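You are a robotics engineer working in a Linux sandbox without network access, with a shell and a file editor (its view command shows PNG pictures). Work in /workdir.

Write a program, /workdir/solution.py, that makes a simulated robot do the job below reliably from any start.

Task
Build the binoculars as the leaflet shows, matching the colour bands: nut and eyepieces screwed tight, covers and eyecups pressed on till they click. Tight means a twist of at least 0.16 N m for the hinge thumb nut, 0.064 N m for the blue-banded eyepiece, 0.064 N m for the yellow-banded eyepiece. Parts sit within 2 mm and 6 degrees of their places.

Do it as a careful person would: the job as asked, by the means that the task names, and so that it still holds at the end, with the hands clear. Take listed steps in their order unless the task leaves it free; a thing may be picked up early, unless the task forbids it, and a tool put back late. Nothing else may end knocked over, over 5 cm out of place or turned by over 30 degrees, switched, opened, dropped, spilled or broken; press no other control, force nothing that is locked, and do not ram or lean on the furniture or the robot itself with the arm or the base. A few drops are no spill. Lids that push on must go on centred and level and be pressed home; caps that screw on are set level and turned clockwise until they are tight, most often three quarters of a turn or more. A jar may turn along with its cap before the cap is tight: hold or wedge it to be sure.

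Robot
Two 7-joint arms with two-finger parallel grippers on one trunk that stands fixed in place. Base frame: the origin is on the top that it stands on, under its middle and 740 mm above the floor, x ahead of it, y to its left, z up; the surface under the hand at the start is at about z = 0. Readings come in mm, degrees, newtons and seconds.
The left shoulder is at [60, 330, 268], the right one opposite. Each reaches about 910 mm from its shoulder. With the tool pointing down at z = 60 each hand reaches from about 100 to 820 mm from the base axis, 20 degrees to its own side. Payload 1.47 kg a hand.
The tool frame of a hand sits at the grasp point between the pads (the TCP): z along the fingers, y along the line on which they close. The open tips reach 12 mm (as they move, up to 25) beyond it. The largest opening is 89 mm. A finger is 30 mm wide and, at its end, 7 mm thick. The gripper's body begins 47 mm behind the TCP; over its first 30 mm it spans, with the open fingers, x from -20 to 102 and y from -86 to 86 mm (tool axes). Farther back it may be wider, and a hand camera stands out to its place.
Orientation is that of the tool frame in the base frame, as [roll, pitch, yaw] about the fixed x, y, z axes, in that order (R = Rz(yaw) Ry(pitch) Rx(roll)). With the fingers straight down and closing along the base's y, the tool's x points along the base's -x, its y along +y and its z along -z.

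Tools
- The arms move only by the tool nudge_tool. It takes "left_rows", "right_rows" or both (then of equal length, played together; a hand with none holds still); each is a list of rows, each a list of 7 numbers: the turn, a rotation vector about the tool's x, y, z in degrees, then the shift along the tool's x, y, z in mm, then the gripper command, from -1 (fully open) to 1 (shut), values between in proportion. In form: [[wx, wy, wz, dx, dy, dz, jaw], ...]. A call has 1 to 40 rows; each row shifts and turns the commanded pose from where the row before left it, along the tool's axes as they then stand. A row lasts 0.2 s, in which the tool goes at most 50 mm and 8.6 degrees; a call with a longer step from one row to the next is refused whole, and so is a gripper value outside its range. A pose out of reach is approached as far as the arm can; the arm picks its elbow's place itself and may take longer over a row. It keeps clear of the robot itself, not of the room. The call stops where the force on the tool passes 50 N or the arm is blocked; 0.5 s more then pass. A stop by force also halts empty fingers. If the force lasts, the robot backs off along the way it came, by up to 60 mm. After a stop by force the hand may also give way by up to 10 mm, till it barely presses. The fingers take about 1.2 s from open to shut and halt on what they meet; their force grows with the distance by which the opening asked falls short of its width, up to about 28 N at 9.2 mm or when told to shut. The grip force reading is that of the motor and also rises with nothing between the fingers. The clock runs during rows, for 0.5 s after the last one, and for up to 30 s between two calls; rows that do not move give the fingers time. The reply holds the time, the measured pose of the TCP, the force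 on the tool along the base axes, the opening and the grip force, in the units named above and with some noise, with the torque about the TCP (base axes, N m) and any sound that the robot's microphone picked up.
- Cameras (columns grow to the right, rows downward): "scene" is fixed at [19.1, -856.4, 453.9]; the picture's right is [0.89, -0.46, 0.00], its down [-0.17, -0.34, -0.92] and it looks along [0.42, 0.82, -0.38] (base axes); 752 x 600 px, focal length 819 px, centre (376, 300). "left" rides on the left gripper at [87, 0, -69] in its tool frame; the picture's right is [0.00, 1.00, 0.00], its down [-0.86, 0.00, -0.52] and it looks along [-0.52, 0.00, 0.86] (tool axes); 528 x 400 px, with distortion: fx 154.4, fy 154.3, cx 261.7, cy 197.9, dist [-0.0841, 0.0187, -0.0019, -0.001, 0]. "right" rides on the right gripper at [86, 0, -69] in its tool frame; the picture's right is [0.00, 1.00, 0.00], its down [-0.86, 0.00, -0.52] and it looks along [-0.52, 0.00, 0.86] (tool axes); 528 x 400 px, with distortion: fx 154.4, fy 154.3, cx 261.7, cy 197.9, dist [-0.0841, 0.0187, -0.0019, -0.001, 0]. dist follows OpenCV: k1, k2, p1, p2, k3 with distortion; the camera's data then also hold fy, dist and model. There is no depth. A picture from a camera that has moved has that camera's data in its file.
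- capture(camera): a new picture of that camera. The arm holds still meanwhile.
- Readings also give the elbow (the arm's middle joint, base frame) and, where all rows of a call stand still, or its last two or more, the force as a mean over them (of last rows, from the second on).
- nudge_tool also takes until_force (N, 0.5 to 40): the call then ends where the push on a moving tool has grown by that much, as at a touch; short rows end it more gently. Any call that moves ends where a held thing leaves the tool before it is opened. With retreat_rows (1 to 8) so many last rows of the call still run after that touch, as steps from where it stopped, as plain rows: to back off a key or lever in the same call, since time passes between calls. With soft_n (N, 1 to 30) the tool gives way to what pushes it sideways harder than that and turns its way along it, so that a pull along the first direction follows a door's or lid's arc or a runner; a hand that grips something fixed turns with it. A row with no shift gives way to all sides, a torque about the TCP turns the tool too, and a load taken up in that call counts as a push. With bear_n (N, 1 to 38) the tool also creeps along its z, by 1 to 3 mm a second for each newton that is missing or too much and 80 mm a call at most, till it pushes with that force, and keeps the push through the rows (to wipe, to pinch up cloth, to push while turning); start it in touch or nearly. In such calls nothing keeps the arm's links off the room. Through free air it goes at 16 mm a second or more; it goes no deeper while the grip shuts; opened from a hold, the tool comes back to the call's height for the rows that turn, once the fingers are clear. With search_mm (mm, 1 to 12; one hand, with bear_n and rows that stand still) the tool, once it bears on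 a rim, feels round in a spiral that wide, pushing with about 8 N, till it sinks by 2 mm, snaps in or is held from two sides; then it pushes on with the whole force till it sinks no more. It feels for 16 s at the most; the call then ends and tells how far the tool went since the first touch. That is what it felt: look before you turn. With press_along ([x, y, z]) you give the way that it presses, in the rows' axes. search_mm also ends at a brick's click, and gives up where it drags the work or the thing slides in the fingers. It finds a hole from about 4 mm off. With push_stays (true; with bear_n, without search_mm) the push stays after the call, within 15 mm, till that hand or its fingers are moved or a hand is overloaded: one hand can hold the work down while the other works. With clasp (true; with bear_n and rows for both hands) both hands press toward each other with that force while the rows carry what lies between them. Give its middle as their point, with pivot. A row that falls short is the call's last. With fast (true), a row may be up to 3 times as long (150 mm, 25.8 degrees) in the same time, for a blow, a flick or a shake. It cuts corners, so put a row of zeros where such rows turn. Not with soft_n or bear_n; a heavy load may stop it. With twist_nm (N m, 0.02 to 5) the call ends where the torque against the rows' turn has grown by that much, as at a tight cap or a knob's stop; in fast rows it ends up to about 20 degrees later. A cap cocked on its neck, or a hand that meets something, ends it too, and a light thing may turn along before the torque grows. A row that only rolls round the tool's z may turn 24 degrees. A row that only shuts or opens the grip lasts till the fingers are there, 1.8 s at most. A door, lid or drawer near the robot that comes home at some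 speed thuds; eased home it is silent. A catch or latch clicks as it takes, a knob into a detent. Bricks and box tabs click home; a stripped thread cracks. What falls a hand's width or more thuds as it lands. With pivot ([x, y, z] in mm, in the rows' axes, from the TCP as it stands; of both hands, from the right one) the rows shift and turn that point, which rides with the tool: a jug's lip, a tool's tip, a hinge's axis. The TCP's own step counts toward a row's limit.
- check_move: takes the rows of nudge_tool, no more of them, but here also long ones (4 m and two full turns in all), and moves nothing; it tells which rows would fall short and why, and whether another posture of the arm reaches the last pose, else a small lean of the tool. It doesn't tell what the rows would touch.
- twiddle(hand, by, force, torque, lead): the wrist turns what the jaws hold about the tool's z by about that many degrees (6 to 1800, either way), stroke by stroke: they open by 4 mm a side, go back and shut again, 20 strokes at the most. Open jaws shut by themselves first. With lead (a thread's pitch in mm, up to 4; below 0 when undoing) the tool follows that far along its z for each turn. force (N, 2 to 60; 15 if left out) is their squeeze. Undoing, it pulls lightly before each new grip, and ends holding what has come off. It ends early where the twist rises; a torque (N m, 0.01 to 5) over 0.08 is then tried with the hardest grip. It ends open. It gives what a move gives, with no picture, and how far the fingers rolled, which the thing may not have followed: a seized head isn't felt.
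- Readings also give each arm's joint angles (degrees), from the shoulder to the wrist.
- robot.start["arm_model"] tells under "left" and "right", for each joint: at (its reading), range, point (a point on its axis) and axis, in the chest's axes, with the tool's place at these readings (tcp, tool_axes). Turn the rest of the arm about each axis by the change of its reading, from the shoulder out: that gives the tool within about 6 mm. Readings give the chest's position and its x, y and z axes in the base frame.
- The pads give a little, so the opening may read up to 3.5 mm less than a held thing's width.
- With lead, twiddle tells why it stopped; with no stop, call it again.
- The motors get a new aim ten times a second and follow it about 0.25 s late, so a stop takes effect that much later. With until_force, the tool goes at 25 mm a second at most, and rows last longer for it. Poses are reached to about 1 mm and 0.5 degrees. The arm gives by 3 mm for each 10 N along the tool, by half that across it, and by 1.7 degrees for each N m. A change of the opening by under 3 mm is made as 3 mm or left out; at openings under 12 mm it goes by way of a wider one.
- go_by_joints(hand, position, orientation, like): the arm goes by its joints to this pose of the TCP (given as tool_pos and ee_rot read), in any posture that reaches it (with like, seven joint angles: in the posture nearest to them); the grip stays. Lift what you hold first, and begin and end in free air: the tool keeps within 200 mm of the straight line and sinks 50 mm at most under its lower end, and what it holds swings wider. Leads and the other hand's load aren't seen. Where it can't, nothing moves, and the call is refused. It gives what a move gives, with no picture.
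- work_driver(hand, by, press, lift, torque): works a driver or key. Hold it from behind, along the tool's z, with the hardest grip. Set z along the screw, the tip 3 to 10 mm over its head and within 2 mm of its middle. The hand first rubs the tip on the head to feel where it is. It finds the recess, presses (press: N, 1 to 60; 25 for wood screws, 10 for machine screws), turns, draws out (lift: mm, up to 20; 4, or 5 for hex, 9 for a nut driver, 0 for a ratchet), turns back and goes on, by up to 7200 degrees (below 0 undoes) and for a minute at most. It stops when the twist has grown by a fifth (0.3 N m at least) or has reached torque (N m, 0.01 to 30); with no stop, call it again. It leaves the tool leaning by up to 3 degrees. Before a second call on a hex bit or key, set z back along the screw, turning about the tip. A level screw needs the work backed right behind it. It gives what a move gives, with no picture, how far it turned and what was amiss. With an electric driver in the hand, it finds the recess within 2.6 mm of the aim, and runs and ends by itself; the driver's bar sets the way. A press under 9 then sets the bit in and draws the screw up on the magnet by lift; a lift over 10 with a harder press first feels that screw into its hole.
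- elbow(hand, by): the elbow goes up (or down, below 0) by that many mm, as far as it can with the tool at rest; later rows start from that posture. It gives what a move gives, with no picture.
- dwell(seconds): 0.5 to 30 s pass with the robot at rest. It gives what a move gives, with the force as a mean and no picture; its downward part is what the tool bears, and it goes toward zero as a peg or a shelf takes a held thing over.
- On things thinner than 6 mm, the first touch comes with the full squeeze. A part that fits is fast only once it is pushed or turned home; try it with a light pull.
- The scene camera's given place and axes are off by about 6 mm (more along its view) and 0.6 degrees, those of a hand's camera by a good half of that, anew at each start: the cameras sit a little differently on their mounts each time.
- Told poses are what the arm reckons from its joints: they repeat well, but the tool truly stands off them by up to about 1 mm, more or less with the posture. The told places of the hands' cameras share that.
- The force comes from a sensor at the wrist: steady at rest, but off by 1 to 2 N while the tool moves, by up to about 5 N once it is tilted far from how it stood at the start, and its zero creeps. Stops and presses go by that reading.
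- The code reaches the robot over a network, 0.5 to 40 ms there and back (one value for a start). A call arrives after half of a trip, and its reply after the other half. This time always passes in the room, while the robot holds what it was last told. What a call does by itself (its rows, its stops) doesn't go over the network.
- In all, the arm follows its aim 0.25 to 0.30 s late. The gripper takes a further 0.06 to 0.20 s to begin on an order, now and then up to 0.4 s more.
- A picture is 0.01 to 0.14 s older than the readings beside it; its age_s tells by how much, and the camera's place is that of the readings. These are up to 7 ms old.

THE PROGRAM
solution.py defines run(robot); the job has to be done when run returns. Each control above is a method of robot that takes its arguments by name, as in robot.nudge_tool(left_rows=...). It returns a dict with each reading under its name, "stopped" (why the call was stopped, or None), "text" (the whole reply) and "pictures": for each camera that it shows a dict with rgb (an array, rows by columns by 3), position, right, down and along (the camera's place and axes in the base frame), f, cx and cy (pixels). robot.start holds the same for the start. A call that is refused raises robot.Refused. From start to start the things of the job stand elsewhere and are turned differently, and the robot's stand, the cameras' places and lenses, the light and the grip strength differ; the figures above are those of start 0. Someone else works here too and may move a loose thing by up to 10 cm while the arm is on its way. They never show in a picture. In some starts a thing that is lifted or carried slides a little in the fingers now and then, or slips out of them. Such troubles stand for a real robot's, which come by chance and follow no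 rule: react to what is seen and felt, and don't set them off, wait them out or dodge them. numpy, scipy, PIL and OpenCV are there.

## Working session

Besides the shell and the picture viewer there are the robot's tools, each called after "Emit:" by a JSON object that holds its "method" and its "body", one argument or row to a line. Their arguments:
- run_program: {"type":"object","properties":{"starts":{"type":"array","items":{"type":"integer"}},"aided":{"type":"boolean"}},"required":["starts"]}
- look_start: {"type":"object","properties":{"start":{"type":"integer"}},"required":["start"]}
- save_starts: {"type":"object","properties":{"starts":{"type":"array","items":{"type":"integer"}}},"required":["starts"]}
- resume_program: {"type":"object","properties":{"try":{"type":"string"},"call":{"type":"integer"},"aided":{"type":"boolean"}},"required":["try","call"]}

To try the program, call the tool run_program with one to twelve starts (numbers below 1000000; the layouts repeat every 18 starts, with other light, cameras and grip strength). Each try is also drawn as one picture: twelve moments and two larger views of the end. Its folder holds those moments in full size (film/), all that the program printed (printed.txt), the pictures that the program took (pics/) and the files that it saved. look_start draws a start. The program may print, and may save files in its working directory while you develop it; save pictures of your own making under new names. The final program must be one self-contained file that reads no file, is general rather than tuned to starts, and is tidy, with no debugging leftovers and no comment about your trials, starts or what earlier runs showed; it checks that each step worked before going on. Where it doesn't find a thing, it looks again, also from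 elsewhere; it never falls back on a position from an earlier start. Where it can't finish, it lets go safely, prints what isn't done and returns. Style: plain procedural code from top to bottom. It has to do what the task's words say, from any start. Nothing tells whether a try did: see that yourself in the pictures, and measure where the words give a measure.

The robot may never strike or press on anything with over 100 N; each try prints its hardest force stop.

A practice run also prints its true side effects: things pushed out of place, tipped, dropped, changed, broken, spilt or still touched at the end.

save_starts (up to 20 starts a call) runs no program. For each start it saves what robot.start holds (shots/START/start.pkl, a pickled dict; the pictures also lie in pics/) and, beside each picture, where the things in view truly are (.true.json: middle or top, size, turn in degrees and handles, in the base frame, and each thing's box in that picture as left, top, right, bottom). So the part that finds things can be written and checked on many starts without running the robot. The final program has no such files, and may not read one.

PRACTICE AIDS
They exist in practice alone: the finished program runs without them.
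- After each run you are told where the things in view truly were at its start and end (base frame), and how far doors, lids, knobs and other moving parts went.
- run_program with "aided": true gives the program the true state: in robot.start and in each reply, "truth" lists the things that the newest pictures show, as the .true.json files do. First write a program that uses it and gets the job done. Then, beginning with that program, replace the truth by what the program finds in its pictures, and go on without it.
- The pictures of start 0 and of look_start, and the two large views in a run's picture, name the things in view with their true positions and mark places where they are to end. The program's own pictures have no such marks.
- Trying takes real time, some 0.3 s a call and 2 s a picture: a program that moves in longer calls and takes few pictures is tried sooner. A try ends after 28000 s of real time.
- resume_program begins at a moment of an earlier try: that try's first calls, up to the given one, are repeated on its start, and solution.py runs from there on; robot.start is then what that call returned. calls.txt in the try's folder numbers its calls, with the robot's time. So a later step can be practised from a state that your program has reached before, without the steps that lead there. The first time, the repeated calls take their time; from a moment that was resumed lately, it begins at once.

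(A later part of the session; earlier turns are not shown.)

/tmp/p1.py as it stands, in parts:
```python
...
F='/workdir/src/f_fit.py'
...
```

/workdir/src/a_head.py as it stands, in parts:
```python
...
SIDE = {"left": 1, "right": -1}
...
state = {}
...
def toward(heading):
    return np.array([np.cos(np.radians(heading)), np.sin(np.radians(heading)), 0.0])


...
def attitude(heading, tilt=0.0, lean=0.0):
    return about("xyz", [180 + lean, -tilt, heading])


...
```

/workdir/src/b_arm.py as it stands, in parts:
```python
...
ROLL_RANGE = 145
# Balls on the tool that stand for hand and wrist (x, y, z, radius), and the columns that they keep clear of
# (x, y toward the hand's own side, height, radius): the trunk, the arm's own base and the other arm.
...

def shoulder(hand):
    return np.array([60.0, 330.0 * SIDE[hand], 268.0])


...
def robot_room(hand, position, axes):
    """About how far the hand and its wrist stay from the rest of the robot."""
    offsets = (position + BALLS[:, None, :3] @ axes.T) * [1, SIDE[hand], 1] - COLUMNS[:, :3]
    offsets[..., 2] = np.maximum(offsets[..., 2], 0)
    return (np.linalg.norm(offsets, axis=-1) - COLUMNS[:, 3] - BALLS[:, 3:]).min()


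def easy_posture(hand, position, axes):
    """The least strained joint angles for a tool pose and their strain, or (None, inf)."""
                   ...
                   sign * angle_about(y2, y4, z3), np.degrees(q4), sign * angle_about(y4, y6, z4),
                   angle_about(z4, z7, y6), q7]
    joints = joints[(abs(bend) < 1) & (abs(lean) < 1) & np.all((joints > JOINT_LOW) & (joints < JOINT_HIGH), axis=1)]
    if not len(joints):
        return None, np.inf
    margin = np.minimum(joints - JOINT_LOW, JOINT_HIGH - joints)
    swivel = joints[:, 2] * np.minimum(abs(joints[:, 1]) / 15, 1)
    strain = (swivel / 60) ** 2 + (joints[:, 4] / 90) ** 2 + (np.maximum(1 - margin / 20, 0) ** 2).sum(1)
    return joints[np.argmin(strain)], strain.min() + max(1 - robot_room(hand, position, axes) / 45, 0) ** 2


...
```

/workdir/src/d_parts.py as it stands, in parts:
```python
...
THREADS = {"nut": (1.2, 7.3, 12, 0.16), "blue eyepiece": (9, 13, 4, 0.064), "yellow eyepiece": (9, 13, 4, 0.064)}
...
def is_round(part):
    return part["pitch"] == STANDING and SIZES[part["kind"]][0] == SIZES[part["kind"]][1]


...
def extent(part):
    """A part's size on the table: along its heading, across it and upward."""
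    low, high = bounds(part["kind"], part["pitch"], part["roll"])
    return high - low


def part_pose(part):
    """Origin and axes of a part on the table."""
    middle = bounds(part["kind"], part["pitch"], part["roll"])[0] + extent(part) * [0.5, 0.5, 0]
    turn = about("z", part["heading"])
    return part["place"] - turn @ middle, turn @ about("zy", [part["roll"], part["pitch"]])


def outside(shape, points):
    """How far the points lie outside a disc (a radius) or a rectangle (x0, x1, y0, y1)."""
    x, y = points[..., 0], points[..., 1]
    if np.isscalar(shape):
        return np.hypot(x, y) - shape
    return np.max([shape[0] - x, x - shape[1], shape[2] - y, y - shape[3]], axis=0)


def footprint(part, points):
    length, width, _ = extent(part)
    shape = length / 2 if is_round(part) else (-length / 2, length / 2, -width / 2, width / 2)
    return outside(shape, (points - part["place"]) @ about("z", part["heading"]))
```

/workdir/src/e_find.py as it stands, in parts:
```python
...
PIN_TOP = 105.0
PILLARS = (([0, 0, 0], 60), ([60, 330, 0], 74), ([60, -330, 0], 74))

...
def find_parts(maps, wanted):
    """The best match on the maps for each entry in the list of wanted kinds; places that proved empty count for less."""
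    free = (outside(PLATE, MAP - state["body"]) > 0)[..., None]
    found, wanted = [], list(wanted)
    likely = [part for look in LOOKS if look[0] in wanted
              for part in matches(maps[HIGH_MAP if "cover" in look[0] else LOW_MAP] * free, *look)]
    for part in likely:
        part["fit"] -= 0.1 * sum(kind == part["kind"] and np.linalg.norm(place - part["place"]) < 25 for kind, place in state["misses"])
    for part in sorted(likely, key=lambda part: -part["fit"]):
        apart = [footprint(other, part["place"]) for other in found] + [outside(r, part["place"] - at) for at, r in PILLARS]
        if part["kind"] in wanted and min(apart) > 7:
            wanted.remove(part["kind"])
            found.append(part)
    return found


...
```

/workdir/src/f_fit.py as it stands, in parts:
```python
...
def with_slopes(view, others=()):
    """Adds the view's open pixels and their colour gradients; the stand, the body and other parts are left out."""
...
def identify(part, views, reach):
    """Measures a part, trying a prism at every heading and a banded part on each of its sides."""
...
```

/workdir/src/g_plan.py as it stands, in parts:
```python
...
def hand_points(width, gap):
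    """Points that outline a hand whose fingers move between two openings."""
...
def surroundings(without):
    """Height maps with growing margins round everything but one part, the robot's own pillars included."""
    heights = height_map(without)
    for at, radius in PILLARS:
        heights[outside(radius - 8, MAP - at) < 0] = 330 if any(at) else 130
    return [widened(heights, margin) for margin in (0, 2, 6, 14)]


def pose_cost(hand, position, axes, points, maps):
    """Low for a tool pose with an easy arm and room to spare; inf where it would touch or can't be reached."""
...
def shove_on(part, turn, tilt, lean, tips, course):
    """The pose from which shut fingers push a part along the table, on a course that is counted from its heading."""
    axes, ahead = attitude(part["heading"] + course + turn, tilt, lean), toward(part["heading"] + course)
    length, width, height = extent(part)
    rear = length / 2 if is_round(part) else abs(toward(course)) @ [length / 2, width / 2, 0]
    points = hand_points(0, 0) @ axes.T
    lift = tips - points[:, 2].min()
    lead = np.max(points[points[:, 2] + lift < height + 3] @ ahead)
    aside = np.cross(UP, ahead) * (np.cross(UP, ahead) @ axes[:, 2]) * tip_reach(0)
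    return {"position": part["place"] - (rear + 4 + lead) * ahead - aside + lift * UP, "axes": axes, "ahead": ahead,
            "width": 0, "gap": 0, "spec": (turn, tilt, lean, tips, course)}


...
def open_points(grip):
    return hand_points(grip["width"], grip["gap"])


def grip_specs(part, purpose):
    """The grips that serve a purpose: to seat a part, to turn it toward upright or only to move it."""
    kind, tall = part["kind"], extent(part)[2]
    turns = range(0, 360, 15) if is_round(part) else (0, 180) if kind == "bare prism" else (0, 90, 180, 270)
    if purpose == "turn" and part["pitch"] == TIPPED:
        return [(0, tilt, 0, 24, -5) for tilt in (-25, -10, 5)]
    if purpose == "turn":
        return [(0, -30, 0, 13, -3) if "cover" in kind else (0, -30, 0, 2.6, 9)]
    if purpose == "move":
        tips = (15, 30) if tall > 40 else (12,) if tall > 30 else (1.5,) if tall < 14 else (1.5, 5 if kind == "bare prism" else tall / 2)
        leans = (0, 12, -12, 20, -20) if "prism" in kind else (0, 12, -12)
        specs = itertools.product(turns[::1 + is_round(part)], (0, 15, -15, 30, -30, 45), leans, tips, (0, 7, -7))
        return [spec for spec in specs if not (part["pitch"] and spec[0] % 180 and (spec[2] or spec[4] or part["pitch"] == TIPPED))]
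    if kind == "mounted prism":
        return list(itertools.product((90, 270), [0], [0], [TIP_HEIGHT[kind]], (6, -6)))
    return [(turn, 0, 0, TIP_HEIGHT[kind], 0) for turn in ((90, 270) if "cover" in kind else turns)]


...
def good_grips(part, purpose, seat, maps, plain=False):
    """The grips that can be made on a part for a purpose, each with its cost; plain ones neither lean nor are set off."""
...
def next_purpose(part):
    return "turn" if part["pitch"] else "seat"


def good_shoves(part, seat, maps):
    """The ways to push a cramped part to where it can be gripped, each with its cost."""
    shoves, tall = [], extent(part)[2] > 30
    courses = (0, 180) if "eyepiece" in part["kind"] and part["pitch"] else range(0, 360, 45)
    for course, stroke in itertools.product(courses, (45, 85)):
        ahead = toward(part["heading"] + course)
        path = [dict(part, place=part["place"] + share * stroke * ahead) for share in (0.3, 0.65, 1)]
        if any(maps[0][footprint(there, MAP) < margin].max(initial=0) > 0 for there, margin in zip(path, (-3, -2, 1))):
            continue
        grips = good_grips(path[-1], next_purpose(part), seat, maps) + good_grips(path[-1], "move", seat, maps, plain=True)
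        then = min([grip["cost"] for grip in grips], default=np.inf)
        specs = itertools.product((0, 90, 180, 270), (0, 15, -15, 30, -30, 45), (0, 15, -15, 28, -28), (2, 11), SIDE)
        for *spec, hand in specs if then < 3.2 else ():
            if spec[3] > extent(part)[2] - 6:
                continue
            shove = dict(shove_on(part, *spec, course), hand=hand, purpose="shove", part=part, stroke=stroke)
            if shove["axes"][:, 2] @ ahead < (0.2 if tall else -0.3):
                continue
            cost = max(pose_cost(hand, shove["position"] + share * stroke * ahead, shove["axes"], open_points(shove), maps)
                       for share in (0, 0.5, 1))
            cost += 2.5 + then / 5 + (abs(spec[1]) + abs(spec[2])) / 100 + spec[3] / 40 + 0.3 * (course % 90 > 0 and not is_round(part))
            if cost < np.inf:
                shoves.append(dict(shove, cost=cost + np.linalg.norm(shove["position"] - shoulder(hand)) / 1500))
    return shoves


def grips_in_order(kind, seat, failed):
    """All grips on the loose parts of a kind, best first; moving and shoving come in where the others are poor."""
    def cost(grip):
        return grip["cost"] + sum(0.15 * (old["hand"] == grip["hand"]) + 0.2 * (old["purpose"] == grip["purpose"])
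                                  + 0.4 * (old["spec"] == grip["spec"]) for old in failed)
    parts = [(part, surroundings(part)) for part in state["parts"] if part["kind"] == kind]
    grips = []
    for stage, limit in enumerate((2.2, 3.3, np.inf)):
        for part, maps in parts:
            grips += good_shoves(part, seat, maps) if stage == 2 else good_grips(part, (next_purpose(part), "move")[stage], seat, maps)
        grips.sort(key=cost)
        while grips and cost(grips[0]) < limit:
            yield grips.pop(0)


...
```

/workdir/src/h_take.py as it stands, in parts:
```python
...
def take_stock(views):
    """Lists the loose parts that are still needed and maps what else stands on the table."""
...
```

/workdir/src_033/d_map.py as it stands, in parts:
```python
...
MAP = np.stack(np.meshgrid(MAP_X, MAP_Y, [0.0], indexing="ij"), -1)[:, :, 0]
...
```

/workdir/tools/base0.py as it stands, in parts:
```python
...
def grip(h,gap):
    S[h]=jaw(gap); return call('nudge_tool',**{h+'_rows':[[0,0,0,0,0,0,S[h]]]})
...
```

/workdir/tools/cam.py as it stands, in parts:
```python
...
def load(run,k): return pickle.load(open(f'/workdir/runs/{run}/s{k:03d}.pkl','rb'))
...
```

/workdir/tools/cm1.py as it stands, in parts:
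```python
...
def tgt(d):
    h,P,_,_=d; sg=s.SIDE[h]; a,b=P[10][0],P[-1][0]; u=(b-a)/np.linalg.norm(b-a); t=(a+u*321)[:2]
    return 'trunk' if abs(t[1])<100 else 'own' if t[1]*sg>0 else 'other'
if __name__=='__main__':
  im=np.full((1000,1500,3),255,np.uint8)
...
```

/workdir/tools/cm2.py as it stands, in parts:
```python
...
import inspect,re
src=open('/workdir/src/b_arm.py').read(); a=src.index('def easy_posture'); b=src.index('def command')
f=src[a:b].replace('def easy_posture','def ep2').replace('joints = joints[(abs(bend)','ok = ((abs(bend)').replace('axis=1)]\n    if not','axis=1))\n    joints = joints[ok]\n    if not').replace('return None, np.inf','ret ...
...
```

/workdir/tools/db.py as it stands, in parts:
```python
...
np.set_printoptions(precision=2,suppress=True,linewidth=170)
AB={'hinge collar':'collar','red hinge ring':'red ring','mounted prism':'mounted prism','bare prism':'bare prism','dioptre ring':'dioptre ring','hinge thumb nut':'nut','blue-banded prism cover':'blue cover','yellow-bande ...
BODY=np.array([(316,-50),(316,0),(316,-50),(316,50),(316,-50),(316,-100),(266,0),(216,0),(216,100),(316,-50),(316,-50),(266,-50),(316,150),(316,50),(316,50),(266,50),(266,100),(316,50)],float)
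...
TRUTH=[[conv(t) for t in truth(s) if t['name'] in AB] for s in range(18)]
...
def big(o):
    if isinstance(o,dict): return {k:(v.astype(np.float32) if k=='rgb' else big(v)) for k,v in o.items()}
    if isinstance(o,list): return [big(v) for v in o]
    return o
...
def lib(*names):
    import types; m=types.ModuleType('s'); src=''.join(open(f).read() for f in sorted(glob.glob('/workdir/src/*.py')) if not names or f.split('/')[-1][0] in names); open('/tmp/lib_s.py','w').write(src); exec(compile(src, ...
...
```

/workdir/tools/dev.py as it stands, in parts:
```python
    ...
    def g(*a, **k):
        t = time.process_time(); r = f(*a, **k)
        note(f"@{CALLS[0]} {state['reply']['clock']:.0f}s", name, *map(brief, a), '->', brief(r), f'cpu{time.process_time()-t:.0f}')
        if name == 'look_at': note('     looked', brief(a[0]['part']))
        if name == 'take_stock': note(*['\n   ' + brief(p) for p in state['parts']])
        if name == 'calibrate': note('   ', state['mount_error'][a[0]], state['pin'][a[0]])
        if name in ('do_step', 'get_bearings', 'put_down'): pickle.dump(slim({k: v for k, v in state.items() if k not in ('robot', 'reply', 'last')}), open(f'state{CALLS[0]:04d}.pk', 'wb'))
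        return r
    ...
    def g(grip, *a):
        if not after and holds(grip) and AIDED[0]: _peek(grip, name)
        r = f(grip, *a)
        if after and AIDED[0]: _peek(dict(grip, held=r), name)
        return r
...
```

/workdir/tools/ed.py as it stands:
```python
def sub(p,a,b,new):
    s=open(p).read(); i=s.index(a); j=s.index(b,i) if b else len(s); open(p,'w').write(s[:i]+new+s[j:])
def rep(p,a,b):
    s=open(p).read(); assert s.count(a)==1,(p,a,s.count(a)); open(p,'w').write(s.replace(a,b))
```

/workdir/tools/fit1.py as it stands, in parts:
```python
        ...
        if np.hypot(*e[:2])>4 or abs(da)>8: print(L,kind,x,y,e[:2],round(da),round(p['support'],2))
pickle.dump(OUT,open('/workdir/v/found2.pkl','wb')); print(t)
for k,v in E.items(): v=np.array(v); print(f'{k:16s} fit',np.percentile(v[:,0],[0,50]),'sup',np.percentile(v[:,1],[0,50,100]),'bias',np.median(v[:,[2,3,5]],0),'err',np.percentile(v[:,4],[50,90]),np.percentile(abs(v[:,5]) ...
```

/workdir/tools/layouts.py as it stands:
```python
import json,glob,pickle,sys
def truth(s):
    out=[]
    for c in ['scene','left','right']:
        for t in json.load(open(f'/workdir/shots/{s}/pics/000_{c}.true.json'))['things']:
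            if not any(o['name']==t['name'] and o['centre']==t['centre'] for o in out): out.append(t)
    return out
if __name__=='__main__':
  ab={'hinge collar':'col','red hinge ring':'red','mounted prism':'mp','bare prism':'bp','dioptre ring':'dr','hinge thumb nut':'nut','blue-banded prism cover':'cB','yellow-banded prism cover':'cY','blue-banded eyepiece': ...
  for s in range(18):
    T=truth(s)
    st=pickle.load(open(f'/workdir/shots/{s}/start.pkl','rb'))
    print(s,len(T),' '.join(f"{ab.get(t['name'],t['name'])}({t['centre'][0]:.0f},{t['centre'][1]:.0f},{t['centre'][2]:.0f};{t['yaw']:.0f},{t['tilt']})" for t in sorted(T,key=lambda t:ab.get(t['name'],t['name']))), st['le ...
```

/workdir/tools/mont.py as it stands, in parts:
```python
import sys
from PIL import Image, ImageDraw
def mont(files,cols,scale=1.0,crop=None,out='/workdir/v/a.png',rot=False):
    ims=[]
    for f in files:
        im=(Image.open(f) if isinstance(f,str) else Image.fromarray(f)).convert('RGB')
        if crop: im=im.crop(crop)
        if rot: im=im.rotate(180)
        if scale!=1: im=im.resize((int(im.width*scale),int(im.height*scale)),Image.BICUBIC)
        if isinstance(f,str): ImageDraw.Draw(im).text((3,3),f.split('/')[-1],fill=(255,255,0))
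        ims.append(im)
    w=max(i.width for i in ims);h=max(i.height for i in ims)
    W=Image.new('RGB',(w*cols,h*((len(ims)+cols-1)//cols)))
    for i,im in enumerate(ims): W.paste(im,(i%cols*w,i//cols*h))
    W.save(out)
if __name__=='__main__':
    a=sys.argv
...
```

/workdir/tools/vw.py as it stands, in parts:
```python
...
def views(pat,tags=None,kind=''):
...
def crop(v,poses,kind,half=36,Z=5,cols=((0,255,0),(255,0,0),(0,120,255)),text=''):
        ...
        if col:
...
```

```bash
cd /workdir; cat > tools/plan2.py <<'E'
from db import *; import time,sys
from multiprocessing import Pool
def one(L):
    s=lib(); F=pickle.load(open('/workdir/v/found2.pkl','rb'))[L]
    parts=[dict(p,pitch=90*p['lying'],roll=(p['roll']+270)%360*p['lying']) if 'lying' in p else p for p in F[2]]
    s.state.update(body=F[0],leaflet=F[1],parts=parts,furniture=F[3],fitted=[],pin={h:(F[0],0.) for h in s.SIDE})
    out=[]
    for kind,seat,_ in s.STEPS:
        seat=np.array(seat,float); t=time.process_time(); gen=s.grips_in_order(kind,seat,[]); g=next(gen,None); t=time.process_time()-t
        if g is None: out.append(f'{L} {kind} NONE'); p=[p for p in s.state['parts'] if p['kind']==kind][0]
        else:
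            p=g['part']
            if g['cost']>2.75 or 1.5<g['cost']<2.2: out.append(f"{L} {kind} {p['place'][:2].round()} h{p['heading']%360:.0f}: {g['hand'][0]} {g['purpose']} {g['spec']} c{g['cost']:.1f} {g.get('stroke','')} room{s.robot_room(g['hand'],g['position'],g['axes']):.0f} {t:.0f}s".replace('np.float64',''))
        s.state['parts']=[q for q in s.state['parts'] if q is not p]
        s.state['fitted'].append({"kind": kind, "place": F[0]+seat-(s.THREADS[kind][1] if kind in s.THREADS else 0)*s.UP,"pitch":0,"roll":0,"heading":90*(kind=="bare prism")})
    return out
if __name__=='__main__':
    with Pool(8) as P:
        for o in P.map(one,range(18)):
            for l in o: print(l)
E
cd tools; nproc; time python3 plan2.py
```

```text
2
0 blue eyepiece [ 333. -171.] h315: r turn (0, -30, 0, 2.6, 9) c1.5  room202 0s
1 bare prism [ 489. -194.] h58: r move (180, -15, 0, 5, 0) c2.8  room276 1s
1 dioptre ring [ 182. -310.] h0: l move (0, -15, 0, 1.5, 7) c3.8  room11 6s
1 eyecup [398. -38.] h0: r move (0, -15, 0, (9.0), 0) c3.0  room327 1s
2 bare prism [454. -58.] h118: r move (0, 0, -12, 5, 0) c2.9  room296 1s
2 yellow eyepiece [ 415. -149.] h173: r move (180, 0, 12, (11.900000000000002), 0) c3.0  room243 0s
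2 eyecup [ 265. -417.] h0: l move (270, 15, 0, (9.0), 0) c2.9  room70 4s
3 bare prism [243. -23.] h99: l move (180, 0, 12, 5, 0) c3.3  room131 1s
3 blue eyepiece [176. 346.] h53: r move (270, -30, 0, (11.900000000000002), 0) c4.6  room2 2s
3 dioptre ring [313. -74.] h0: l move (270, -30, 0, 1.5, 0) c3.1  room149 1s
4 blue eyepiece [ 386. -186.] h195: r move (90, -15, 0, (11.900000000000002), 0) c2.8  room223 1s
4 dioptre ring [238. -11.] h0: l move (180, -15, 0, 1.5, 0) c3.1  room91 1s
4 dioptre ring [162. 274.] h0: r move (0, -30, 0, 1.5, 0) c4.2  room2 5s
5 bare prism [461. -31.] h21: l move (180, 0, -12, 5, 0) c3.3  room322 0s
5 yellow cover [ 231. -428.] h197: r move (180, -30, 0, 30, 0) c3.2  room89 1s
6 blue cover [ 76. 176.] h239: r move (0, 0, 0, 30, 0) c2.8  room16 0s
6 dioptre ring [188.  60.] h0: r move (150, -30, 0, 1.5, 0) c3.5  room72 4s
6 eyecup [ 85. -65.] h0: l move (300, -15, 0, 1.5, 0) c2.8  room33 1s
7 bare prism [96. 28.] h148: r move (0, 15, 12, 5, 0) c3.7  room32 2s
7 blue cover [200. 356.] h229: r move (180, 0, 12, 30, 0) c3.5  room17 3s
7 yellow cover [ 340. -242.] h86: l move (180, 0, 0, 30, 0) c2.8  room154 1s
8 mounted prism [113.  18.] h25: l move (270, -30, 0, (10.0), 7) c4.5  room44 2s
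8 bare prism [119. 166.] h111: r seat (180, 0, 0, 7, 0) c1.6  room35 0s
8 blue eyepiece [285.  13.] h105: r move (0, 0, 12, (11.900000000000002), -7) c3.5  room213 1s
8 eyecup [119.  82.] h0: r move (180, -15, 0, (9.0), 0) c3.2  room32 1s
9 red ring [ 194. -330.] h0: l move (0, -15, 0, 1.5, 0) c3.3  room14 6s
9 blue cover [188. 273.] h188: r move (180, -15, 0, 30, 0) c3.2  room17 1s
10 mounted prism [106.  55.] h82: r seat (270, 0, 0, 10.5, 6) c1.5  room32 0s
10 bare prism [ 493. -209.] h94: r move (0, 0, -12, 5, 0) c3.2  room268 1s
10 dioptre ring [180. 250.] h0: r seat (90, 0, 0, 1.5, 0) c1.5  room5 0s
10 dioptre ring [247. -93.] h0: l move (180, -30, 0, 1.5, 0) c3.5  room105 4s
11 bare prism [ 47. 104.] h218: r move (180, -15, 0, 5, 0) c2.8  room39 2s
11 bare prism [ 228. -457.] h310: r move (0, -30, 0, 5, 0) c3.0  room105 1s
13 blue eyepiece [581. 266.] h170: l move (270, -15, 0, (11.900000000000002), 0) c3.1  room395 0s
13 dioptre ring [286. 171.] h0: r shove (0, 0, 28, 2, 180) c3.3 85 room117 5s
13 eyecup [258. 370.] h0: r move (90, 0, 0, (9.0), -7) c2.9  room62 2s
14 bare prism NONE
15 mounted prism [103.  -7.] h130: l move (180, -30, 0, (10.0), 0) c3.1  room35 2s
15 mounted prism [190.  62.] h143: r move (0, 0, -12, (10.0), 0) c3.2  room90 1s
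15 bare prism [339.  92.] h42: l move (0, 0, 12, 5, 7) c3.5  room257 2s
15 blue eyepiece [179. -14.] h144: r turn (0, -30, 0, 2.6, 9) c1.5  room44 0s
15 dioptre ring [114. 253.] h0: r move (120, 45, -12, 1.5, -7) c7.1  room-8 2s
16 bare prism [239. 231.] h176: r move (180, 0, -12, 5, 0) c3.3  room52 0s
16 blue cover [ 99. 209.] h154: r move (180, -15, 0, 30, 7) c3.9  room8 2s
16 blue eyepiece [185. 367.] h119: l move (270, -30, 0, (11.900000000000002), 0) c4.0  room24 2s
16 dioptre ring [253. -27.] h0: l move (270, -30, 0, 1.5, 0) c3.1  room126 0s
17 yellow cover [ 315. -332.] h248: r turn (0, -30, 0, 13, -3) c1.6  room111 0s
real	1m19.633s
user	2m19.696s
sys	0m16.707s
```

```bash
cd /workdir/tools; cat > plan3.py <<'E'
from db import *; import itertools
s=lib()
def setup(L,kind,xy):
    F=pickle.load(open('/workdir/v/found2.pkl','rb'))[L]
    parts=[dict(p,pitch=90*p['lying'],roll=(p['roll']+270)%360*p['lying']) if 'lying' in p else p for p in F[2]]
    s.state.update(body=F[0],leaflet=F[1],parts=parts,furniture=F[3],fitted=[],pin={h:(F[0],0.) for h in s.SIDE})
    p=min([p for p in parts if p['kind']==kind],key=lambda p:np.linalg.norm(p['place'][:2]-xy))
    for k,seat,_ in s.STEPS:
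        if k==kind: break
        s.state['parts']=[q for q in s.state['parts'] if q['kind']!=k]
        s.state['fitted'].append({"kind": k, "place": F[0]+seat-(s.THREADS[k][1] if k in s.THREADS else 0)*s.UP,"pitch":0,"roll":0,"heading":90*(k=="bare prism")})
    t=min([t for t in TRUTH[L] if t[0]==kind],key=lambda t:np.hypot(t[1]-xy[0],t[2]-xy[1]))
    print('L',L,kind,p['place'][:2].round(),round(p['heading']),'truth',t[1:],'body',F[0],'near',[(q['kind'],q['place'][:2].round().tolist()) for q in s.state['parts'] if q is not p and np.linalg.norm(q['place']-p['place'])<130])
    if 'prism' in kind: p.update(place=np.array([t[1],t[2],0.]),heading=t[3])
    return p,np.array(seat,float)
if __name__=='__main__':
  for L,kind,xy in ((8,'mounted prism',(113,18)),(14,'bare prism',(374,98)),(15,'dioptre ring',(114,253)),(16,'blue cover',(99,209)),(3,'blue eyepiece',(176,346)),(4,'dioptre ring',(162,274))):
    part,seat=setup(L,kind,xy); maps=s.surroundings(part)
    sh=sorted(s.good_shoves(part,seat,maps),key=lambda g:g['cost'])
    print('  ',len(sh),[(g['hand'][0],g['spec'],g['stroke'],round(g['cost'],1)) for g in sh[:3]])
    o=[]
    for course in range(0,360,45):
        ahead=s.toward(part['heading']+course); r=[]
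        for stroke in (45,85):
            path = [dict(part, place=part["place"] + share * stroke * ahead) for share in (0.3, 0.65, 1)]
            if any(maps[0][s.footprint(there, s.MAP) < margin].max(initial=0) > 0 for there, margin in zip(path, (-3, -2, 1))): r.append('x'); continue
            grips = s.good_grips(path[-1], s.next_purpose(part), seat, maps) + s.good_grips(path[-1], "move", seat, maps, plain=True)
            r.append('%.1f'%min([grip["cost"] for grip in grips], default=np.inf))
        o.append(f"{(part['heading']+course)%360:.0f}:"+'/'.join(r))
    print('  ',*o)
E
python3 plan3.py
```

```text
L 8 mounted prism [113.  18.] 25 truth (113.0, 17.0, 27.0) body [216. 100.   0.] near [('eyecup', [119.0, 82.0])]
   8 [('r', (0, 15, -15, 11, 270), 45, np.float64(4.8)), ('r', (180, -15, 15, 11, 270), 45, np.float64(4.8)), ('r', (180, -30, 15, 11, 270), 45, np.float64(4.9))]
   27:x/x 72:x/x 117:x/x 162:6.7/x 207:x/x 252:2.2/2.8 297:1.5/0.7 342:x/x
L 14 bare prism [365.  87.] 77 truth (374.0, 98.0, -82.0) body [318.  50.   0.] near [('eyecup', [455.0, 125.0])]
   0 []
   278:inf/inf 323:inf/0.4 8:inf/x 53:4.3/0.6 98:x/x 143:x/x 188:x/x 233:x/x
L 15 dioptre ring [114. 253.] 0 truth (115.0, 254.0, -51.0) body [266.  50.   0.] near []
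   0 []
   0:3.8/0.7 45:inf/4.2 90:x/x 135:x/x 180:x/x 225:4.4/2.6 270:3.3/0.5 315:1.7/0.4
L 16 blue cover [ 99. 209.] 154 truth (99.0, 209.0, 154.0) body [266. 100.   0.] near []
   0 []
   154:x/x 199:4.1/3.9 244:2.6/0.7 289:2.4/0.8 334:2.6/2.4 19:3.6/3.2 64:x/x 109:x/x
L 3 blue eyepiece [176. 346.] 53 truth (174.0, 345.0, 53.0) body [318.  52.   0.] near []
   0 []
   53:0.7/0.3 98:1.2/0.7 143:inf/x 188:x/x 233:inf/inf 278:3.9/3.0 323:1.1/0.8 8:0.8/0.4
L 4 dioptre ring [162. 274.] 0 truth (161.0, 273.0, -77.0) body [318. -50.   0.] near []
   100 [('r', (0, 0, 28, 2, 45), 85, np.float64(4.4)), ('r', (270, -30, 0, 2, 45), 85, np.float64(4.4)), ('l', (0, 45, 28, 2, 45), 85, np.float64(4.4))]
   0:0.8/0.5 45:2.7/0.7 90:5.3/6.2 135:x/x 180:x/x 225:4.5/4.0 270:1.5/0.5 315:0.7/0.4
```

```bash
cd /workdir/tools; cat > cm3.py <<'E'
from cm1 import *
H=s.hand_points(45,45); H=H[H[:,2]>-145]
rows=collections.defaultdict(list)
for d in D:
    h,P,k,why=d
    if k is None or k<11 or 'meet' not in why: continue
    p=(P[k][0]+P[k-1][0])/2; a=P[k][1]; sg=s.SIDE[h]; t=tgt(d); c=np.array({'trunk':(0,0),'own':(60,330*sg),'other':(60,-330*sg)}[t])
    if p[2]>50 or s.easy_posture(h,P[k-8][0],a)[1]>2.5: continue
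    W=p+H@a.T; dist=np.hypot(*(W[:,:2]-c).T)
    if t=='trunk': dist=np.where(W[:,2]<130,dist,999)
    i=dist.argmin(); wr=p-247*a[:,2]
    rows[t,why[-9:],'finger' if H[i,2]>-20 else 'cam' if H[i,0]>30 else 'body'].append((dist[i],W[i,2],np.hypot(*(wr[:2]-c))))
for k in sorted(rows):
    r=np.array(rows[k]); print(k,len(r),np.percentile(r[:,0],[5,25,50,75,95]).round(),'z',np.percentile(r[:,1],[5,50,95]).round(),'wrist',np.percentile(r[:,2],[5,25,50,75,95]).round())
E
python3 cm3.py
```

```text
('other', "ot's body", 'body') 39 [49. 54. 62. 67. 83.] z [ 53. 103. 153.] wrist [128. 146. 171. 210. 278.]
('other', "ot's body", 'cam') 25 [48. 52. 59. 65. 71.] z [102. 130. 150.] wrist [159. 173. 188. 223. 247.]
('other', "ot's body", 'finger') 26 [66. 71. 74. 76. 80.] z [15. 33. 53.] wrist [217. 232. 293. 317. 324.]
('other', 'other arm', 'body') 60 [ 54.  65.  87. 116. 138.] z [ 79. 125. 185.] wrist [115. 131. 154. 170. 179.]
('other', 'other arm', 'cam') 22 [ 52.  63.  82.  94. 138.] z [ 96. 135. 165.] wrist [117. 146. 157. 172. 180.]
('own', "ot's body", 'body') 45 [ 54.  63.  68.  77. 138.] z [ 59.  99. 138.] wrist [133. 177. 185. 214. 262.]
('own', "ot's body", 'cam') 4 [ 64.  80.  98. 115. 131.] z [ 96. 149. 163.] wrist [182. 184. 185. 190. 201.]
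('own', "ot's body", 'finger') 10 [63. 68. 70. 74. 77.] z [34. 42. 49.] wrist [221. 282. 293. 310. 317.]
('trunk', "ot's body", 'body') 64 [ 6. 18. 27. 36. 65.] z [ 51. 100. 128.] wrist [ 46.  78. 123. 169. 230.]
('trunk', "ot's body", 'cam') 11 [ 8. 13. 19. 30. 41.] z [ 82. 103. 123.] wrist [ 79. 101. 115. 158. 195.]
('trunk', "ot's body", 'finger') 18 [40. 47. 50. 51. 54.] z [17. 33. 49.] wrist [164. 193. 202. 213. 289.]
('trunk', 'other arm', 'body') 2 [133. 153. 178. 203. 223.] z [73. 80. 86.] wrist [255. 271. 291. 311. 327.]
('trunk', 'other arm', 'cam') 1 [124. 124. 124. 124. 124.] z [103. 103. 103.] wrist [265. 265. 265. 265. 265.]
```

```bash
cd /workdir/tools; cat > cm4.py <<'E'
from cm1 import *
from scipy.optimize import least_squares
H=s.hand_points(45,45); H=H[H[:,2]>-145]
Q=[];hand=[];T=[]
for d in D:
    h,P,k,why=d
    if k is None or k<11 or 'meet' not in why: continue
    p=(P[k][0]+P[k-1][0])/2; a=P[k][1]; sg=s.SIDE[h]
    if s.easy_posture(h,p,a)[1]-max(1-s.robot_room(h,p,a)/45,0)**2>1.6: continue
    W=p+H@a.T
    hd=min(np.hypot(W[:,0]-60,abs(W[:,1])-330).min()-66,np.hypot(np.maximum(np.hypot(W[:,0],W[:,1])-42,0),np.maximum(W[:,2]-75,0)).min()-4)
    Q.append((p+np.array([[0,0,-90],[0,0,-247],[75,0,-85]])@a.T)*[1,sg,1]); hand.append(hd); T.append(tgt(d)+h[0])
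Q=np.array(Q); hand=np.array(hand); T=np.array(T)
def dists(x):
    out=[]
    for c,lo,r in (((x[7],x[8]),x[3],x[4]),((x[9],x[10]),x[5],x[6])):
        out.append(np.sqrt(((Q[...,:2]-c)**2).sum(-1)+np.maximum(lo-Q[...,2],0)**2)-r-x[:3])
    return np.array(out)
x0=np.array([50,55,25,230,80,230,90,60,330,60,-330.])
res=lambda x: np.r_[np.minimum(dists(x).min((0,2)),hand),(x-x0)*.05]
r=least_squares(res,x0,loss='soft_l1',f_scale=8); print(r.x.round()); e=res(r.x)[:len(Q)]
for t in sorted(set(T)): m=T==t; print(t,m.sum(),np.percentile(e[m],[1,5,25,50,75,95,99]).round(), (hand[m]<=e[m]).sum())
E
python3 cm4.py
```

```text
[  56.   36.   20.  230.   78.  255.   74.   56.  330.   62. -263.]
otherl 177 [-27. -21. -13.  -4.   3.  14.  40.] 87
otherr 178 [-20. -16.  -7.  -1.   6.  16.  23.] 98
ownl 27 [-17. -16. -12.  -6.   1.   7.  11.] 27
ownr 15 [-21. -14.  -6.  -1.   8.  42.  50.] 15
trunkl 80 [-6. -4. -4.  0.  6. 60. 71.] 74
trunkr 72 [-6. -4. -4.  0.  9. 50. 65.] 65
```

```bash
cd /workdir; cat > /tmp/p3.py <<'E'
import sys; sys.path.insert(0,'/workdir/tools')
from ed import *
B='/workdir/src/b_arm.py'
sub(B,'# Balls on the tool','\n\ndef shoulder','''# Balls on the tool that stand for gripper, wrist and camera (x, y, z, radius), and the columns that stand for the arm's
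# own shoulder and the other one (x, y toward the hand's own side, lowest point, radius).
BALLS = np.array([[0, 0, -90, 56], [0, 0, -247, 36], [75, 0, -85, 20]])
COLUMNS = np.array([[60, 330, 225, 82], [62, -263, 255, 74]])
''')
rep(B,"offsets[..., 2] = np.maximum(offsets[..., 2], 0)","offsets[..., 2] = np.minimum(offsets[..., 2], 0)")
rep(B,"stay from the rest of the robot","stay from the shoulders")
rep(B,"axes) / 45, 0) ** 2","axes) / 35, 0) ** 2")
Ef='/workdir/src/e_find.py'
rep(Ef,"PILLARS = (([0, 0, 0], 60), ([60, 330, 0], 74), ([60, -330, 0], 74))","# The trunk and the arms' bases: place, radius and height.\nPILLARS = (([0, 0, 0], 48, 80), ([60, 330, 0], 66, 330), ([60, -330, 0], 66, 330))")
rep(Ef,'''[outside(r, part["place"] - at) for at, r in PILLARS]''','''[outside(r + 8, part["place"] - at) for at, r, _ in PILLARS]''')
G='/workdir/src/g_plan.py'
rep(G,'''    for at, radius in PILLARS:
        heights[outside(radius - 8, MAP - at) < 0] = 330 if any(at) else 130''','''    for at, radius, top in PILLARS:
        heights[outside(radius, MAP - at) < 0] = top''')
rep(G,"(0, 15, -15, 30, -30, 45), leans","(0, 15, -15, 30, -30, 45, 60), leans")
E
python3 /tmp/p3.py; cd tools; time python3 plan2.py
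```

```text
0 blue eyepiece [ 333. -171.] h315: r turn (0, -30, 0, 2.6, 9) c1.5  room216 0s
0 eyecup [108. 204.] h0: r move (300, -15, 0, (9.0), 0) c2.9  room27 2s
1 bare prism [ 489. -194.] h58: r move (180, -15, 0, 5, 0) c2.8  room286 1s
1 dioptre ring [ 182. -310.] h0: l move (330, -15, 0, 1.5, 0) c3.2  room76 1s
1 eyecup [398. -38.] h0: r move (0, -15, 0, (9.0), 0) c3.0  room337 1s
2 bare prism [454. -58.] h118: r move (0, 0, -12, 5, 0) c2.9  room306 1s
2 yellow eyepiece [ 415. -149.] h173: r move (180, 0, 12, (11.900000000000002), 0) c3.0  room253 0s
2 eyecup [ 265. -417.] h0: l move (300, 15, 0, (9.0), 0) c2.9  room88 4s
3 bare prism [243. -23.] h99: l move (180, 0, 12, 5, 0) c3.3  room153 1s
3 blue eyepiece [176. 346.] h53: r move (270, -30, 0, (11.900000000000002), 0) c3.7  room81 2s
3 dioptre ring [313. -74.] h0: l move (270, -30, 0, 1.5, 0) c3.1  room149 1s
4 blue eyepiece [ 386. -186.] h195: r move (90, -15, 0, (11.900000000000002), 0) c2.8  room229 1s
4 dioptre ring [238. -11.] h0: l move (180, -15, 0, 1.5, 0) c3.1  room166 2s
4 dioptre ring [162. 274.] h0: r move (0, -30, 0, 1.5, 0) c3.3  room78 1s
5 bare prism [461. -31.] h21: l move (180, 0, -12, 5, 0) c3.3  room314 0s
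5 yellow cover [ 231. -428.] h197: l move (0, 0, 12, 30, 0) c3.1  room80 1s
6 blue cover [ 76. 176.] h239: r move (0, -15, 0, 15, 0) c2.8  room31 1s
6 dioptre ring [188.  60.] h0: r shove (90, -15, 0, 2, 90) c3.5 85 room129 5s
7 bare prism [96. 28.] h148: l move (0, 15, 0, 5, 0) c3.0  room163 1s
7 blue cover [200. 356.] h229: r move (180, 0, 0, 30, 0) c2.8  room57 1s
7 yellow cover [ 340. -242.] h86: l move (180, 0, 0, 30, 0) c2.8  room169 1s
8 blue eyepiece [285.  13.] h105: r move (0, 0, 12, (11.900000000000002), -7) c3.5  room222 1s
9 red ring [ 194. -330.] h0: l move (330, -15, 0, 1.5, 0) c2.9  room90 1s
9 blue cover [188. 273.] h188: r move (180, -15, 0, 30, 0) c2.8  room57 1s
10 bare prism [ 493. -209.] h94: r move (0, 0, -12, 5, 0) c3.2  room278 1s
10 dioptre ring [247. -93.] h0: l move (180, -30, 0, 1.5, 0) c3.5  room71 4s
11 bare prism [ 228. -457.] h310: r move (0, -30, 0, 5, 0) c3.0  room143 1s
12 bare prism [189. 262.] h160: r seat (180, 0, 0, 7, 0) c1.8  room17 0s
13 blue eyepiece [581. 266.] h170: l move (270, -15, 0, (11.900000000000002), 0) c3.1  room398 0s
13 dioptre ring [286. 171.] h0: r shove (0, 0, 28, 2, 180) c3.3 85 room150 5s
13 eyecup [258. 370.] h0: r move (90, 0, 0, (9.0), -7) c2.9  room110 3s
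14 bare prism NONE
15 mounted prism [190.  62.] h143: r move (0, 0, -12, (10.0), 0) c3.2  room131 1s
15 bare prism [339.  92.] h42: l move (0, 0, 12, 5, 7) c3.5  room265 1s
15 dioptre ring [114. 253.] h0: r move (300, -30, 0, 1.5, 7) c4.2  room47 3s
16 bare prism [239. 231.] h176: r move (180, 0, -12, 5, 0) c3.3  room72 0s
16 blue cover [ 99. 209.] h154: r move (180, -15, 0, 15, 7) c3.4  room21 3s
16 blue eyepiece [185. 367.] h119: l move (270, -30, 0, (11.900000000000002), 0) c3.8  room68 2s
16 dioptre ring [253. -27.] h0: l move (270, -30, 0, 1.5, 0) c3.1  room111 1s
17 yellow cover [ 315. -332.] h248: r turn (0, -30, 0, 13, -3) c1.6  room121 0s
real	1m13.374s
user	2m5.859s
sys	0m16.210s
```

```bash
cd /workdir; cat > /tmp/p4.py <<'E'
import sys; sys.path.insert(0,'/workdir/tools')
from ed import *
G='/workdir/src/g_plan.py'
rep(G,'''on a course that is counted from its heading."""
    axes, ahead = attitude(part["heading"] + course + turn, tilt, lean), toward(part["heading"] + course)''','''the hand turned from their course."""
    axes, ahead = attitude(course + turn, tilt, lean), toward(course)''')
rep(G,"abs(toward(course)) @","abs(toward(course - part[\"heading\"])) @")
sub(G,'def good_shoves(','def grips_in_order(','''def good_shoves(part, seat, maps):
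    """The ways to push a cramped part to where it can be gripped, each with its cost."""
    shoves, tall = [], extent(part)[2]
    courses = list(range(0, 360, 45)) + [round(part["heading"] + turn) for turn in (0, 90, 180, 270) if not is_round(part)]
    for course, stroke in itertools.product(courses, (45, 80, 115)):
        ahead, askew = toward(course), abs(toward(course - part["heading"])) * (not is_round(part))
        path = [dict(part, place=part["place"] + share * stroke * ahead) for share in (0.25, 0.5, 0.75, 1)]
        rolls = "eyepiece" in part["kind"] and askew[1] > 0.25
        if rolls or any(maps[0][footprint(there, MAP) < margin].any() for there, margin in zip(path, (-3, -3, -2, 1))):
            continue
        grips = good_grips(path[-1], next_purpose(part), seat, maps) + good_grips(path[-1], "move", seat, maps, plain=True)
        then = min([grip["cost"] for grip in grips], default=np.inf)
        specs = itertools.product((0, 90, 180, 270), (0, 15, -15, 30, -30, 45), (0, 15, -15, 28, -28), (2, 11)[:1 + (tall > 17)])
        for spec in specs if then < 3.2 else ():
            shove = dict(shove_on(part, *spec, course), purpose="shove", part=part, stroke=stroke)
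            for hand in SIDE if shove["axes"][:, 2] @ ahead > (0.2 if tall > 30 else -0.3) else ():
                cost = 0
                for share in (0, 1, 0.5):
                    if cost < np.inf:
                        cost = max(cost, pose_cost(hand, shove["position"] + share * stroke * ahead, shove["axes"], open_points(shove), maps))
                cost += (2.3 + then / 5 + stroke / 400 + askew.prod() + (abs(spec[1]) + abs(spec[2])) / 100 + spec[3] / 40
                         + 0.2 * (spec[0] % 180 == 0) + np.linalg.norm(shove["position"] - shoulder(hand)) / 1500)
                if cost < np.inf:
                    shoves.append(dict(shove, hand=hand, cost=cost))
    return shoves


''')
E
python3 /tmp/p4.py; cd tools; sed -i 's/^    o=\[\]/    continue\n    o=[]/' plan3.py; time python3 plan3.py | cut -c1-250
```

```text
L 8 mounted prism [113.  18.] 25 truth (113.0, 17.0, 27.0) body [216. 100.   0.] near [('eyecup', [119.0, 82.0])]
   395 [('r', (270, 0, 0, 11, 315), 80, np.float64(3.3)), ('l', (270, 0, -15, 11, 315), 80, np.float64(3.3)), ('r', (270, 0, 15, 11, 315), 80, np.float64(3.4))]
L 14 bare prism [365.  87.] 77 truth (374.0, 98.0, -82.0) body [318.  50.   0.] near [('eyecup', [455.0, 125.0])]
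   158 [('l', (270, -15, 0, 11, 90), 80, np.float64(3.7)), ('r', (90, 30, 0, 2, 90), 80, np.float64(3.7)), ('l', (270, -15, 0, 11, 90), 115, np.float64(3.7))]
L 15 dioptre ring [114. 253.] 0 truth (115.0, 254.0, -51.0) body [266.  50.   0.] near []
   34 [('r', (270, -30, 28, 2, 45), 115, np.float64(4.3)), ('r', (270, -30, -15, 2, 45), 115, np.float64(4.4)), ('r', (270, -30, 0, 2, 45), 115, np.float64(4.4))]
L 16 blue cover [ 99. 209.] 154 truth (99.0, 209.0, 154.0) body [266. 100.   0.] near []
   201 [('r', (180, -15, 15, 2, 225), 80, np.float64(3.9)), ('r', (180, -15, 28, 2, 225), 80, np.float64(4.0)), ('r', (180, -30, 28, 2, 225), 80, np.float64(4.1))]
L 3 blue eyepiece [176. 346.] 53 truth (174.0, 345.0, 53.0) body [318.  52.   0.] near []
   54 [('r', (270, -30, 0, 2, 53), 45, np.float64(3.9)), ('r', (270, -30, 0, 2, 53), 80, np.float64(3.9)), ('r', (270, -30, 0, 2, 53), 115, np.float64(3.9))]
L 4 dioptre ring [162. 274.] 0 truth (161.0, 273.0, -77.0) body [318. -50.   0.] near []
   217 [('r', (90, -30, 0, 2, 270), 80, np.float64(3.6)), ('r', (90, -30, 0, 2, 270), 115, np.float64(3.6)), ('r', (270, -30, 0, 2, 45), 80, np.float64(3.7))]
real	0m18.476s
user	0m18.022s
sys	0m0.529s
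```

```bash
cd /workdir; grep -l " 13[6-9] in tool\| 14[0-3] in tool" runs/03[12]*/log.txt; grep -h -B1 -A2 " 13[6-9] in tool\| 14[0-3] in tool" runs/03[12]*/log.txt | grep "truth\|looked" | cut -c1-130 | head -12; sed -n 20,60p tools/vw.py; cat tools/pairs.py | head -40
```

```text
runs/032_start213/log.txt
runs/032_start215/log.txt
     truth look_at blue-banded prism cover [306.0, 351.0, 30.0] -79.0 139 in tool [ 53.8   0.9 100.1]
     looked <blue cover [316.1 354.3] 17 fit0.86 sup0.38 lying180>
     truth take blue-banded prism cover [306.0, 351.0, 30.0] -79.0 139 in tool [28.2  0.6 66.5]
     truth seat_in_hand blue-banded prism cover [306.0, 350.0, 30.0] -71.0 139 in tool [-1.5  0.1 10.4]
     truth look_at blue-banded prism cover [307.0, 350.0, 30.0] -69.0 139 in tool [ 47.8   1.2 102.5]
     looked <blue cover [313.9 353.4] 28 fit0.86 sup0.39 lying180>
     truth take blue-banded prism cover [307.0, 350.0, 30.0] -69.0 139 in tool [31.  -0.6 64.3]
     truth seat_in_hand blue-banded prism cover [308.0, 349.0, 30.0] -60.0 139 in tool [3.3 0.4 6.9]
     truth look_at blue-banded prism cover [507.0, 398.0, 30.0] -149.0 137 in tool [ 74.4 -24.7 126.3]
     looked <blue cover [494.1 473.5] 22 fit0.86 sup0.15>
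     truth look_at blue-banded prism cover [507.0, 398.0, 30.0] -149.0 137 in tool [  0.5   0.4 214.4]
     looked <blue cover [510.6 400.7] 213 fit0.93 sup0.45>
    return min(T,key=lambda t:np.linalg.norm(t['centre']-ref)) if T else None
def believed(v):
    g=v['grip']
    if 'held' in g: return v['position']+v['axes']@g['held'][0],v['axes']@g['held'][1]
    return s.part_pose(g['part'])
def crop(v,poses,kind,half=36,Z=5,cols=((0,255,0),(255,0,0),(0,120,255)),text=''):
    c=s.project(v,poses[0][0]+poses[0][1][:,2]*s.SIZES[kind][2]/2).round().astype(int); im=cv2.copyMakeBorder(u8(v['rgb']*150/np.median(v['rgb'][20:200,150:380])),100,100,100,100,0)[c[1]+100-half:c[1]+100+half,c[0]+100-half:c[0]+100+half]
    im=cv2.resize(im,None,fx=Z,fy=Z,interpolation=cv2.INTER_CUBIC)
    for (o,a),col in zip(poses,cols):
        if col:
            for p in (s.project(v,s.outline(v,kind,o,a)[0])-c+half+.5)*Z-.5: cv2.circle(im,tuple(p.round().astype(int).tolist()),1,col,-1)
    cv2.putText(im,v['name']+' '+text,(2,12),0,.42,(255,255,0),1); return im
from vw import *
def pairs(pat,kind=''):
    out=[]
    for d in sorted(glob.glob(f'/workdir/runs/{pat}')):
        run=d.split('/')[-1]; st=sorted(glob.glob(d+'/state*.pk'))
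        if not st: continue
        S0=big(pickle.load(open(st[0],'rb'))); last=None
        for v in views(run,('look_at','take'),kind):
            if v['tag']=='look_at': last=v
            elif last is not None and v['truth'] and true_of(v) and np.linalg.norm(true_of(v)['centre'][:2]-v['grip']['part']['place'][:2])<15: out.append((S0,last,v))
    return out
def prep(S0,a,b):
    s.state.update(S0); s.state['fitted']=[]; p=a['grip']['part']
    for v in (a,b):
        if 'slopes' not in v: s.with_slopes(v,[o for o in v['parts'] if np.linalg.norm(o['place']-p['place'])>.01 and s.footprint(o,p['place'])<90])
    return p
def errs(P):
    E=[]
    for S0,a,b in P:
        p=prep(S0,a,b); m=s.identify(p,[a],20); m2=s.measure(m,[a,b],2.5,4); t=true_of(b)
        E.append(np.r_[((m2['place']-t['centre'])*[1,1,0]@b['axes'])[:2],m['support'],m2['support']])
    return np.array(E)
def report(name,P):
    E=errs(P); n=np.hypot(*E[:,:2].T)
    print(name,len(P),'bias',np.median(E[:,:2],0),'sd',E[n<3,:2].std(0),'max %.1f'%n.max(),'sup',np.percentile(E[:,2],[0,50]),'bad',[(P[i][2]['name'],E[i,:2].round(1).tolist()) for i in np.where(n>1.9)[0]])
```

```bash
cd /workdir/tools; python3 - <<'E'
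from ed import *
rep('db.py',"    if isinstance(o,dict): return {k:(v.astype(np.float32) if k=='rgb' else big(v)) for k,v in o.items()}","    if isinstance(o,dict) and 'lying' in o: o=dict(o,pitch=90*o['lying'],roll=(o.get('roll',0)+270)%360*o['lying']); del o['lying']\n    if isinstance(o,dict): return {k:(v.astype(np.float32) if k=='rgb' else big(v)) for k,v in o.items()}")
E
cat > t9.py <<'E'
from pairs import *
ims=[]
for run in ('032_start213','032_start215'):
    S0=big(pickle.load(open(sorted(glob.glob(f'/workdir/runs/{run}/state*.pk'))[0],'rb'))); s.state.update(S0,misses=[]); s.state['fitted']=[]
    V=list(views(run)); done=0
    for i,v in enumerate(V):
        T=[t for t in v['truth'] or [] if 'cover' in t['name'] and 130<t['tilt']<150]
        if v['tag']=='look_at' and T and 'cover' in v['grip']['part']['kind'] and len(ims)<8:
            s.with_slopes(v); p=s.identify(v['grip']['part'],[v],20); print(v['name'],T[0]['centre'],p['place'],round(p['heading']),p['pitch'],p['roll'],round(p['support'],2))
            ims.append(crop(v,[s.part_pose(p)],p['kind'],half=70,Z=2.5))
        if v['tag']=='view_from' and T and not done:
            W=[w for w in V if w['tag']=='view_from' and abs(w['call']-v['call'])<40]; done=1
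            s.state['fitted']=[dict(kind='nut',place=np.zeros(3),pitch=0,roll=0)]*v['step']; s.take_stock(W); s.state['fitted']=[]
            for p in s.state['parts']:
                if 'cover' in p['kind']: print('survey',len(W),p['kind'],p['place'],round(p['heading']),p['pitch'],p['roll'],round(p['fit'],2),round(p['support'],2),T[0]['centre'])
mont(ims,4)
E
python3 t9.py; cat mont.py
```

```text
survey 14 yellow cover [376.23 -26.6    0.  ] 15 90 270 0.94 0.51 [336.0, 379.0, 30.0]
survey 14 blue cover [306.17 350.48   0.  ] 11 140 0 0.86 0.44 [336.0, 379.0, 30.0]
213:0846 [306.0, 351.0, 30.0] [305.42 351.42   0.  ] 10 140 0 0.48
213:0953 [307.0, 350.0, 30.0] [306.03 349.91   0.  ] 20 140 0 0.47
213:0971 [507.0, 398.0, 30.0] [494.09 473.54   0.  ] 22 0 0 0.15
213:1007 [507.0, 398.0, 30.0] [510.64 400.69   0.  ] 213 0 0 0.45
213:1051 [507.0, 398.0, 30.0] [502.55 386.12   0.  ] 270 140 0 0.3
213:1087 [507.0, 398.0, 30.0] [550.08 411.09   0.  ] 457 90 0 0.43
213:1123 [507.0, 398.0, 30.0] [501.55 387.13   0.  ] 271 140 0 0.31
213:1127 [507.0, 398.0, 30.0] [537.54 400.98   0.  ] 562 140 0 0.39
survey 23 yellow cover [ 389.24 -547.62    0.  ] 354 140 90 0.83 0.32 [390.0, -548.0, 30.0]
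import sys
from PIL import Image, ImageDraw
def mont(files,cols,scale=1.0,crop=None,out='/workdir/v/a.png',rot=False):
    ims=[]
    for f in files:
        im=(Image.open(f) if isinstance(f,str) else Image.fromarray(f)).convert('RGB')
        if crop: im=im.crop(crop)
        if rot: im=im.rotate(180)
        if scale!=1: im=im.resize((int(im.width*scale),int(im.height*scale)),Image.BICUBIC)
        if isinstance(f,str): ImageDraw.Draw(im).text((3,3),f.split('/')[-1],fill=(255,255,0))
        ims.append(im)
    w=max(i.width for i in ims);h=max(i.height for i in ims)
    W=Image.new('RGB',(w*cols,h*((len(ims)+cols-1)//cols)))
    for i,im in enumerate(ims): W.paste(im,(i%cols*w,i//cols*h))
    W.save(out)
if __name__=='__main__':
    a=sys.argv
    mont(a[4:],int(a[1]),float(a[2]),None if a[3]=='-' else tuple(map(int,a[3].split(','))))
```

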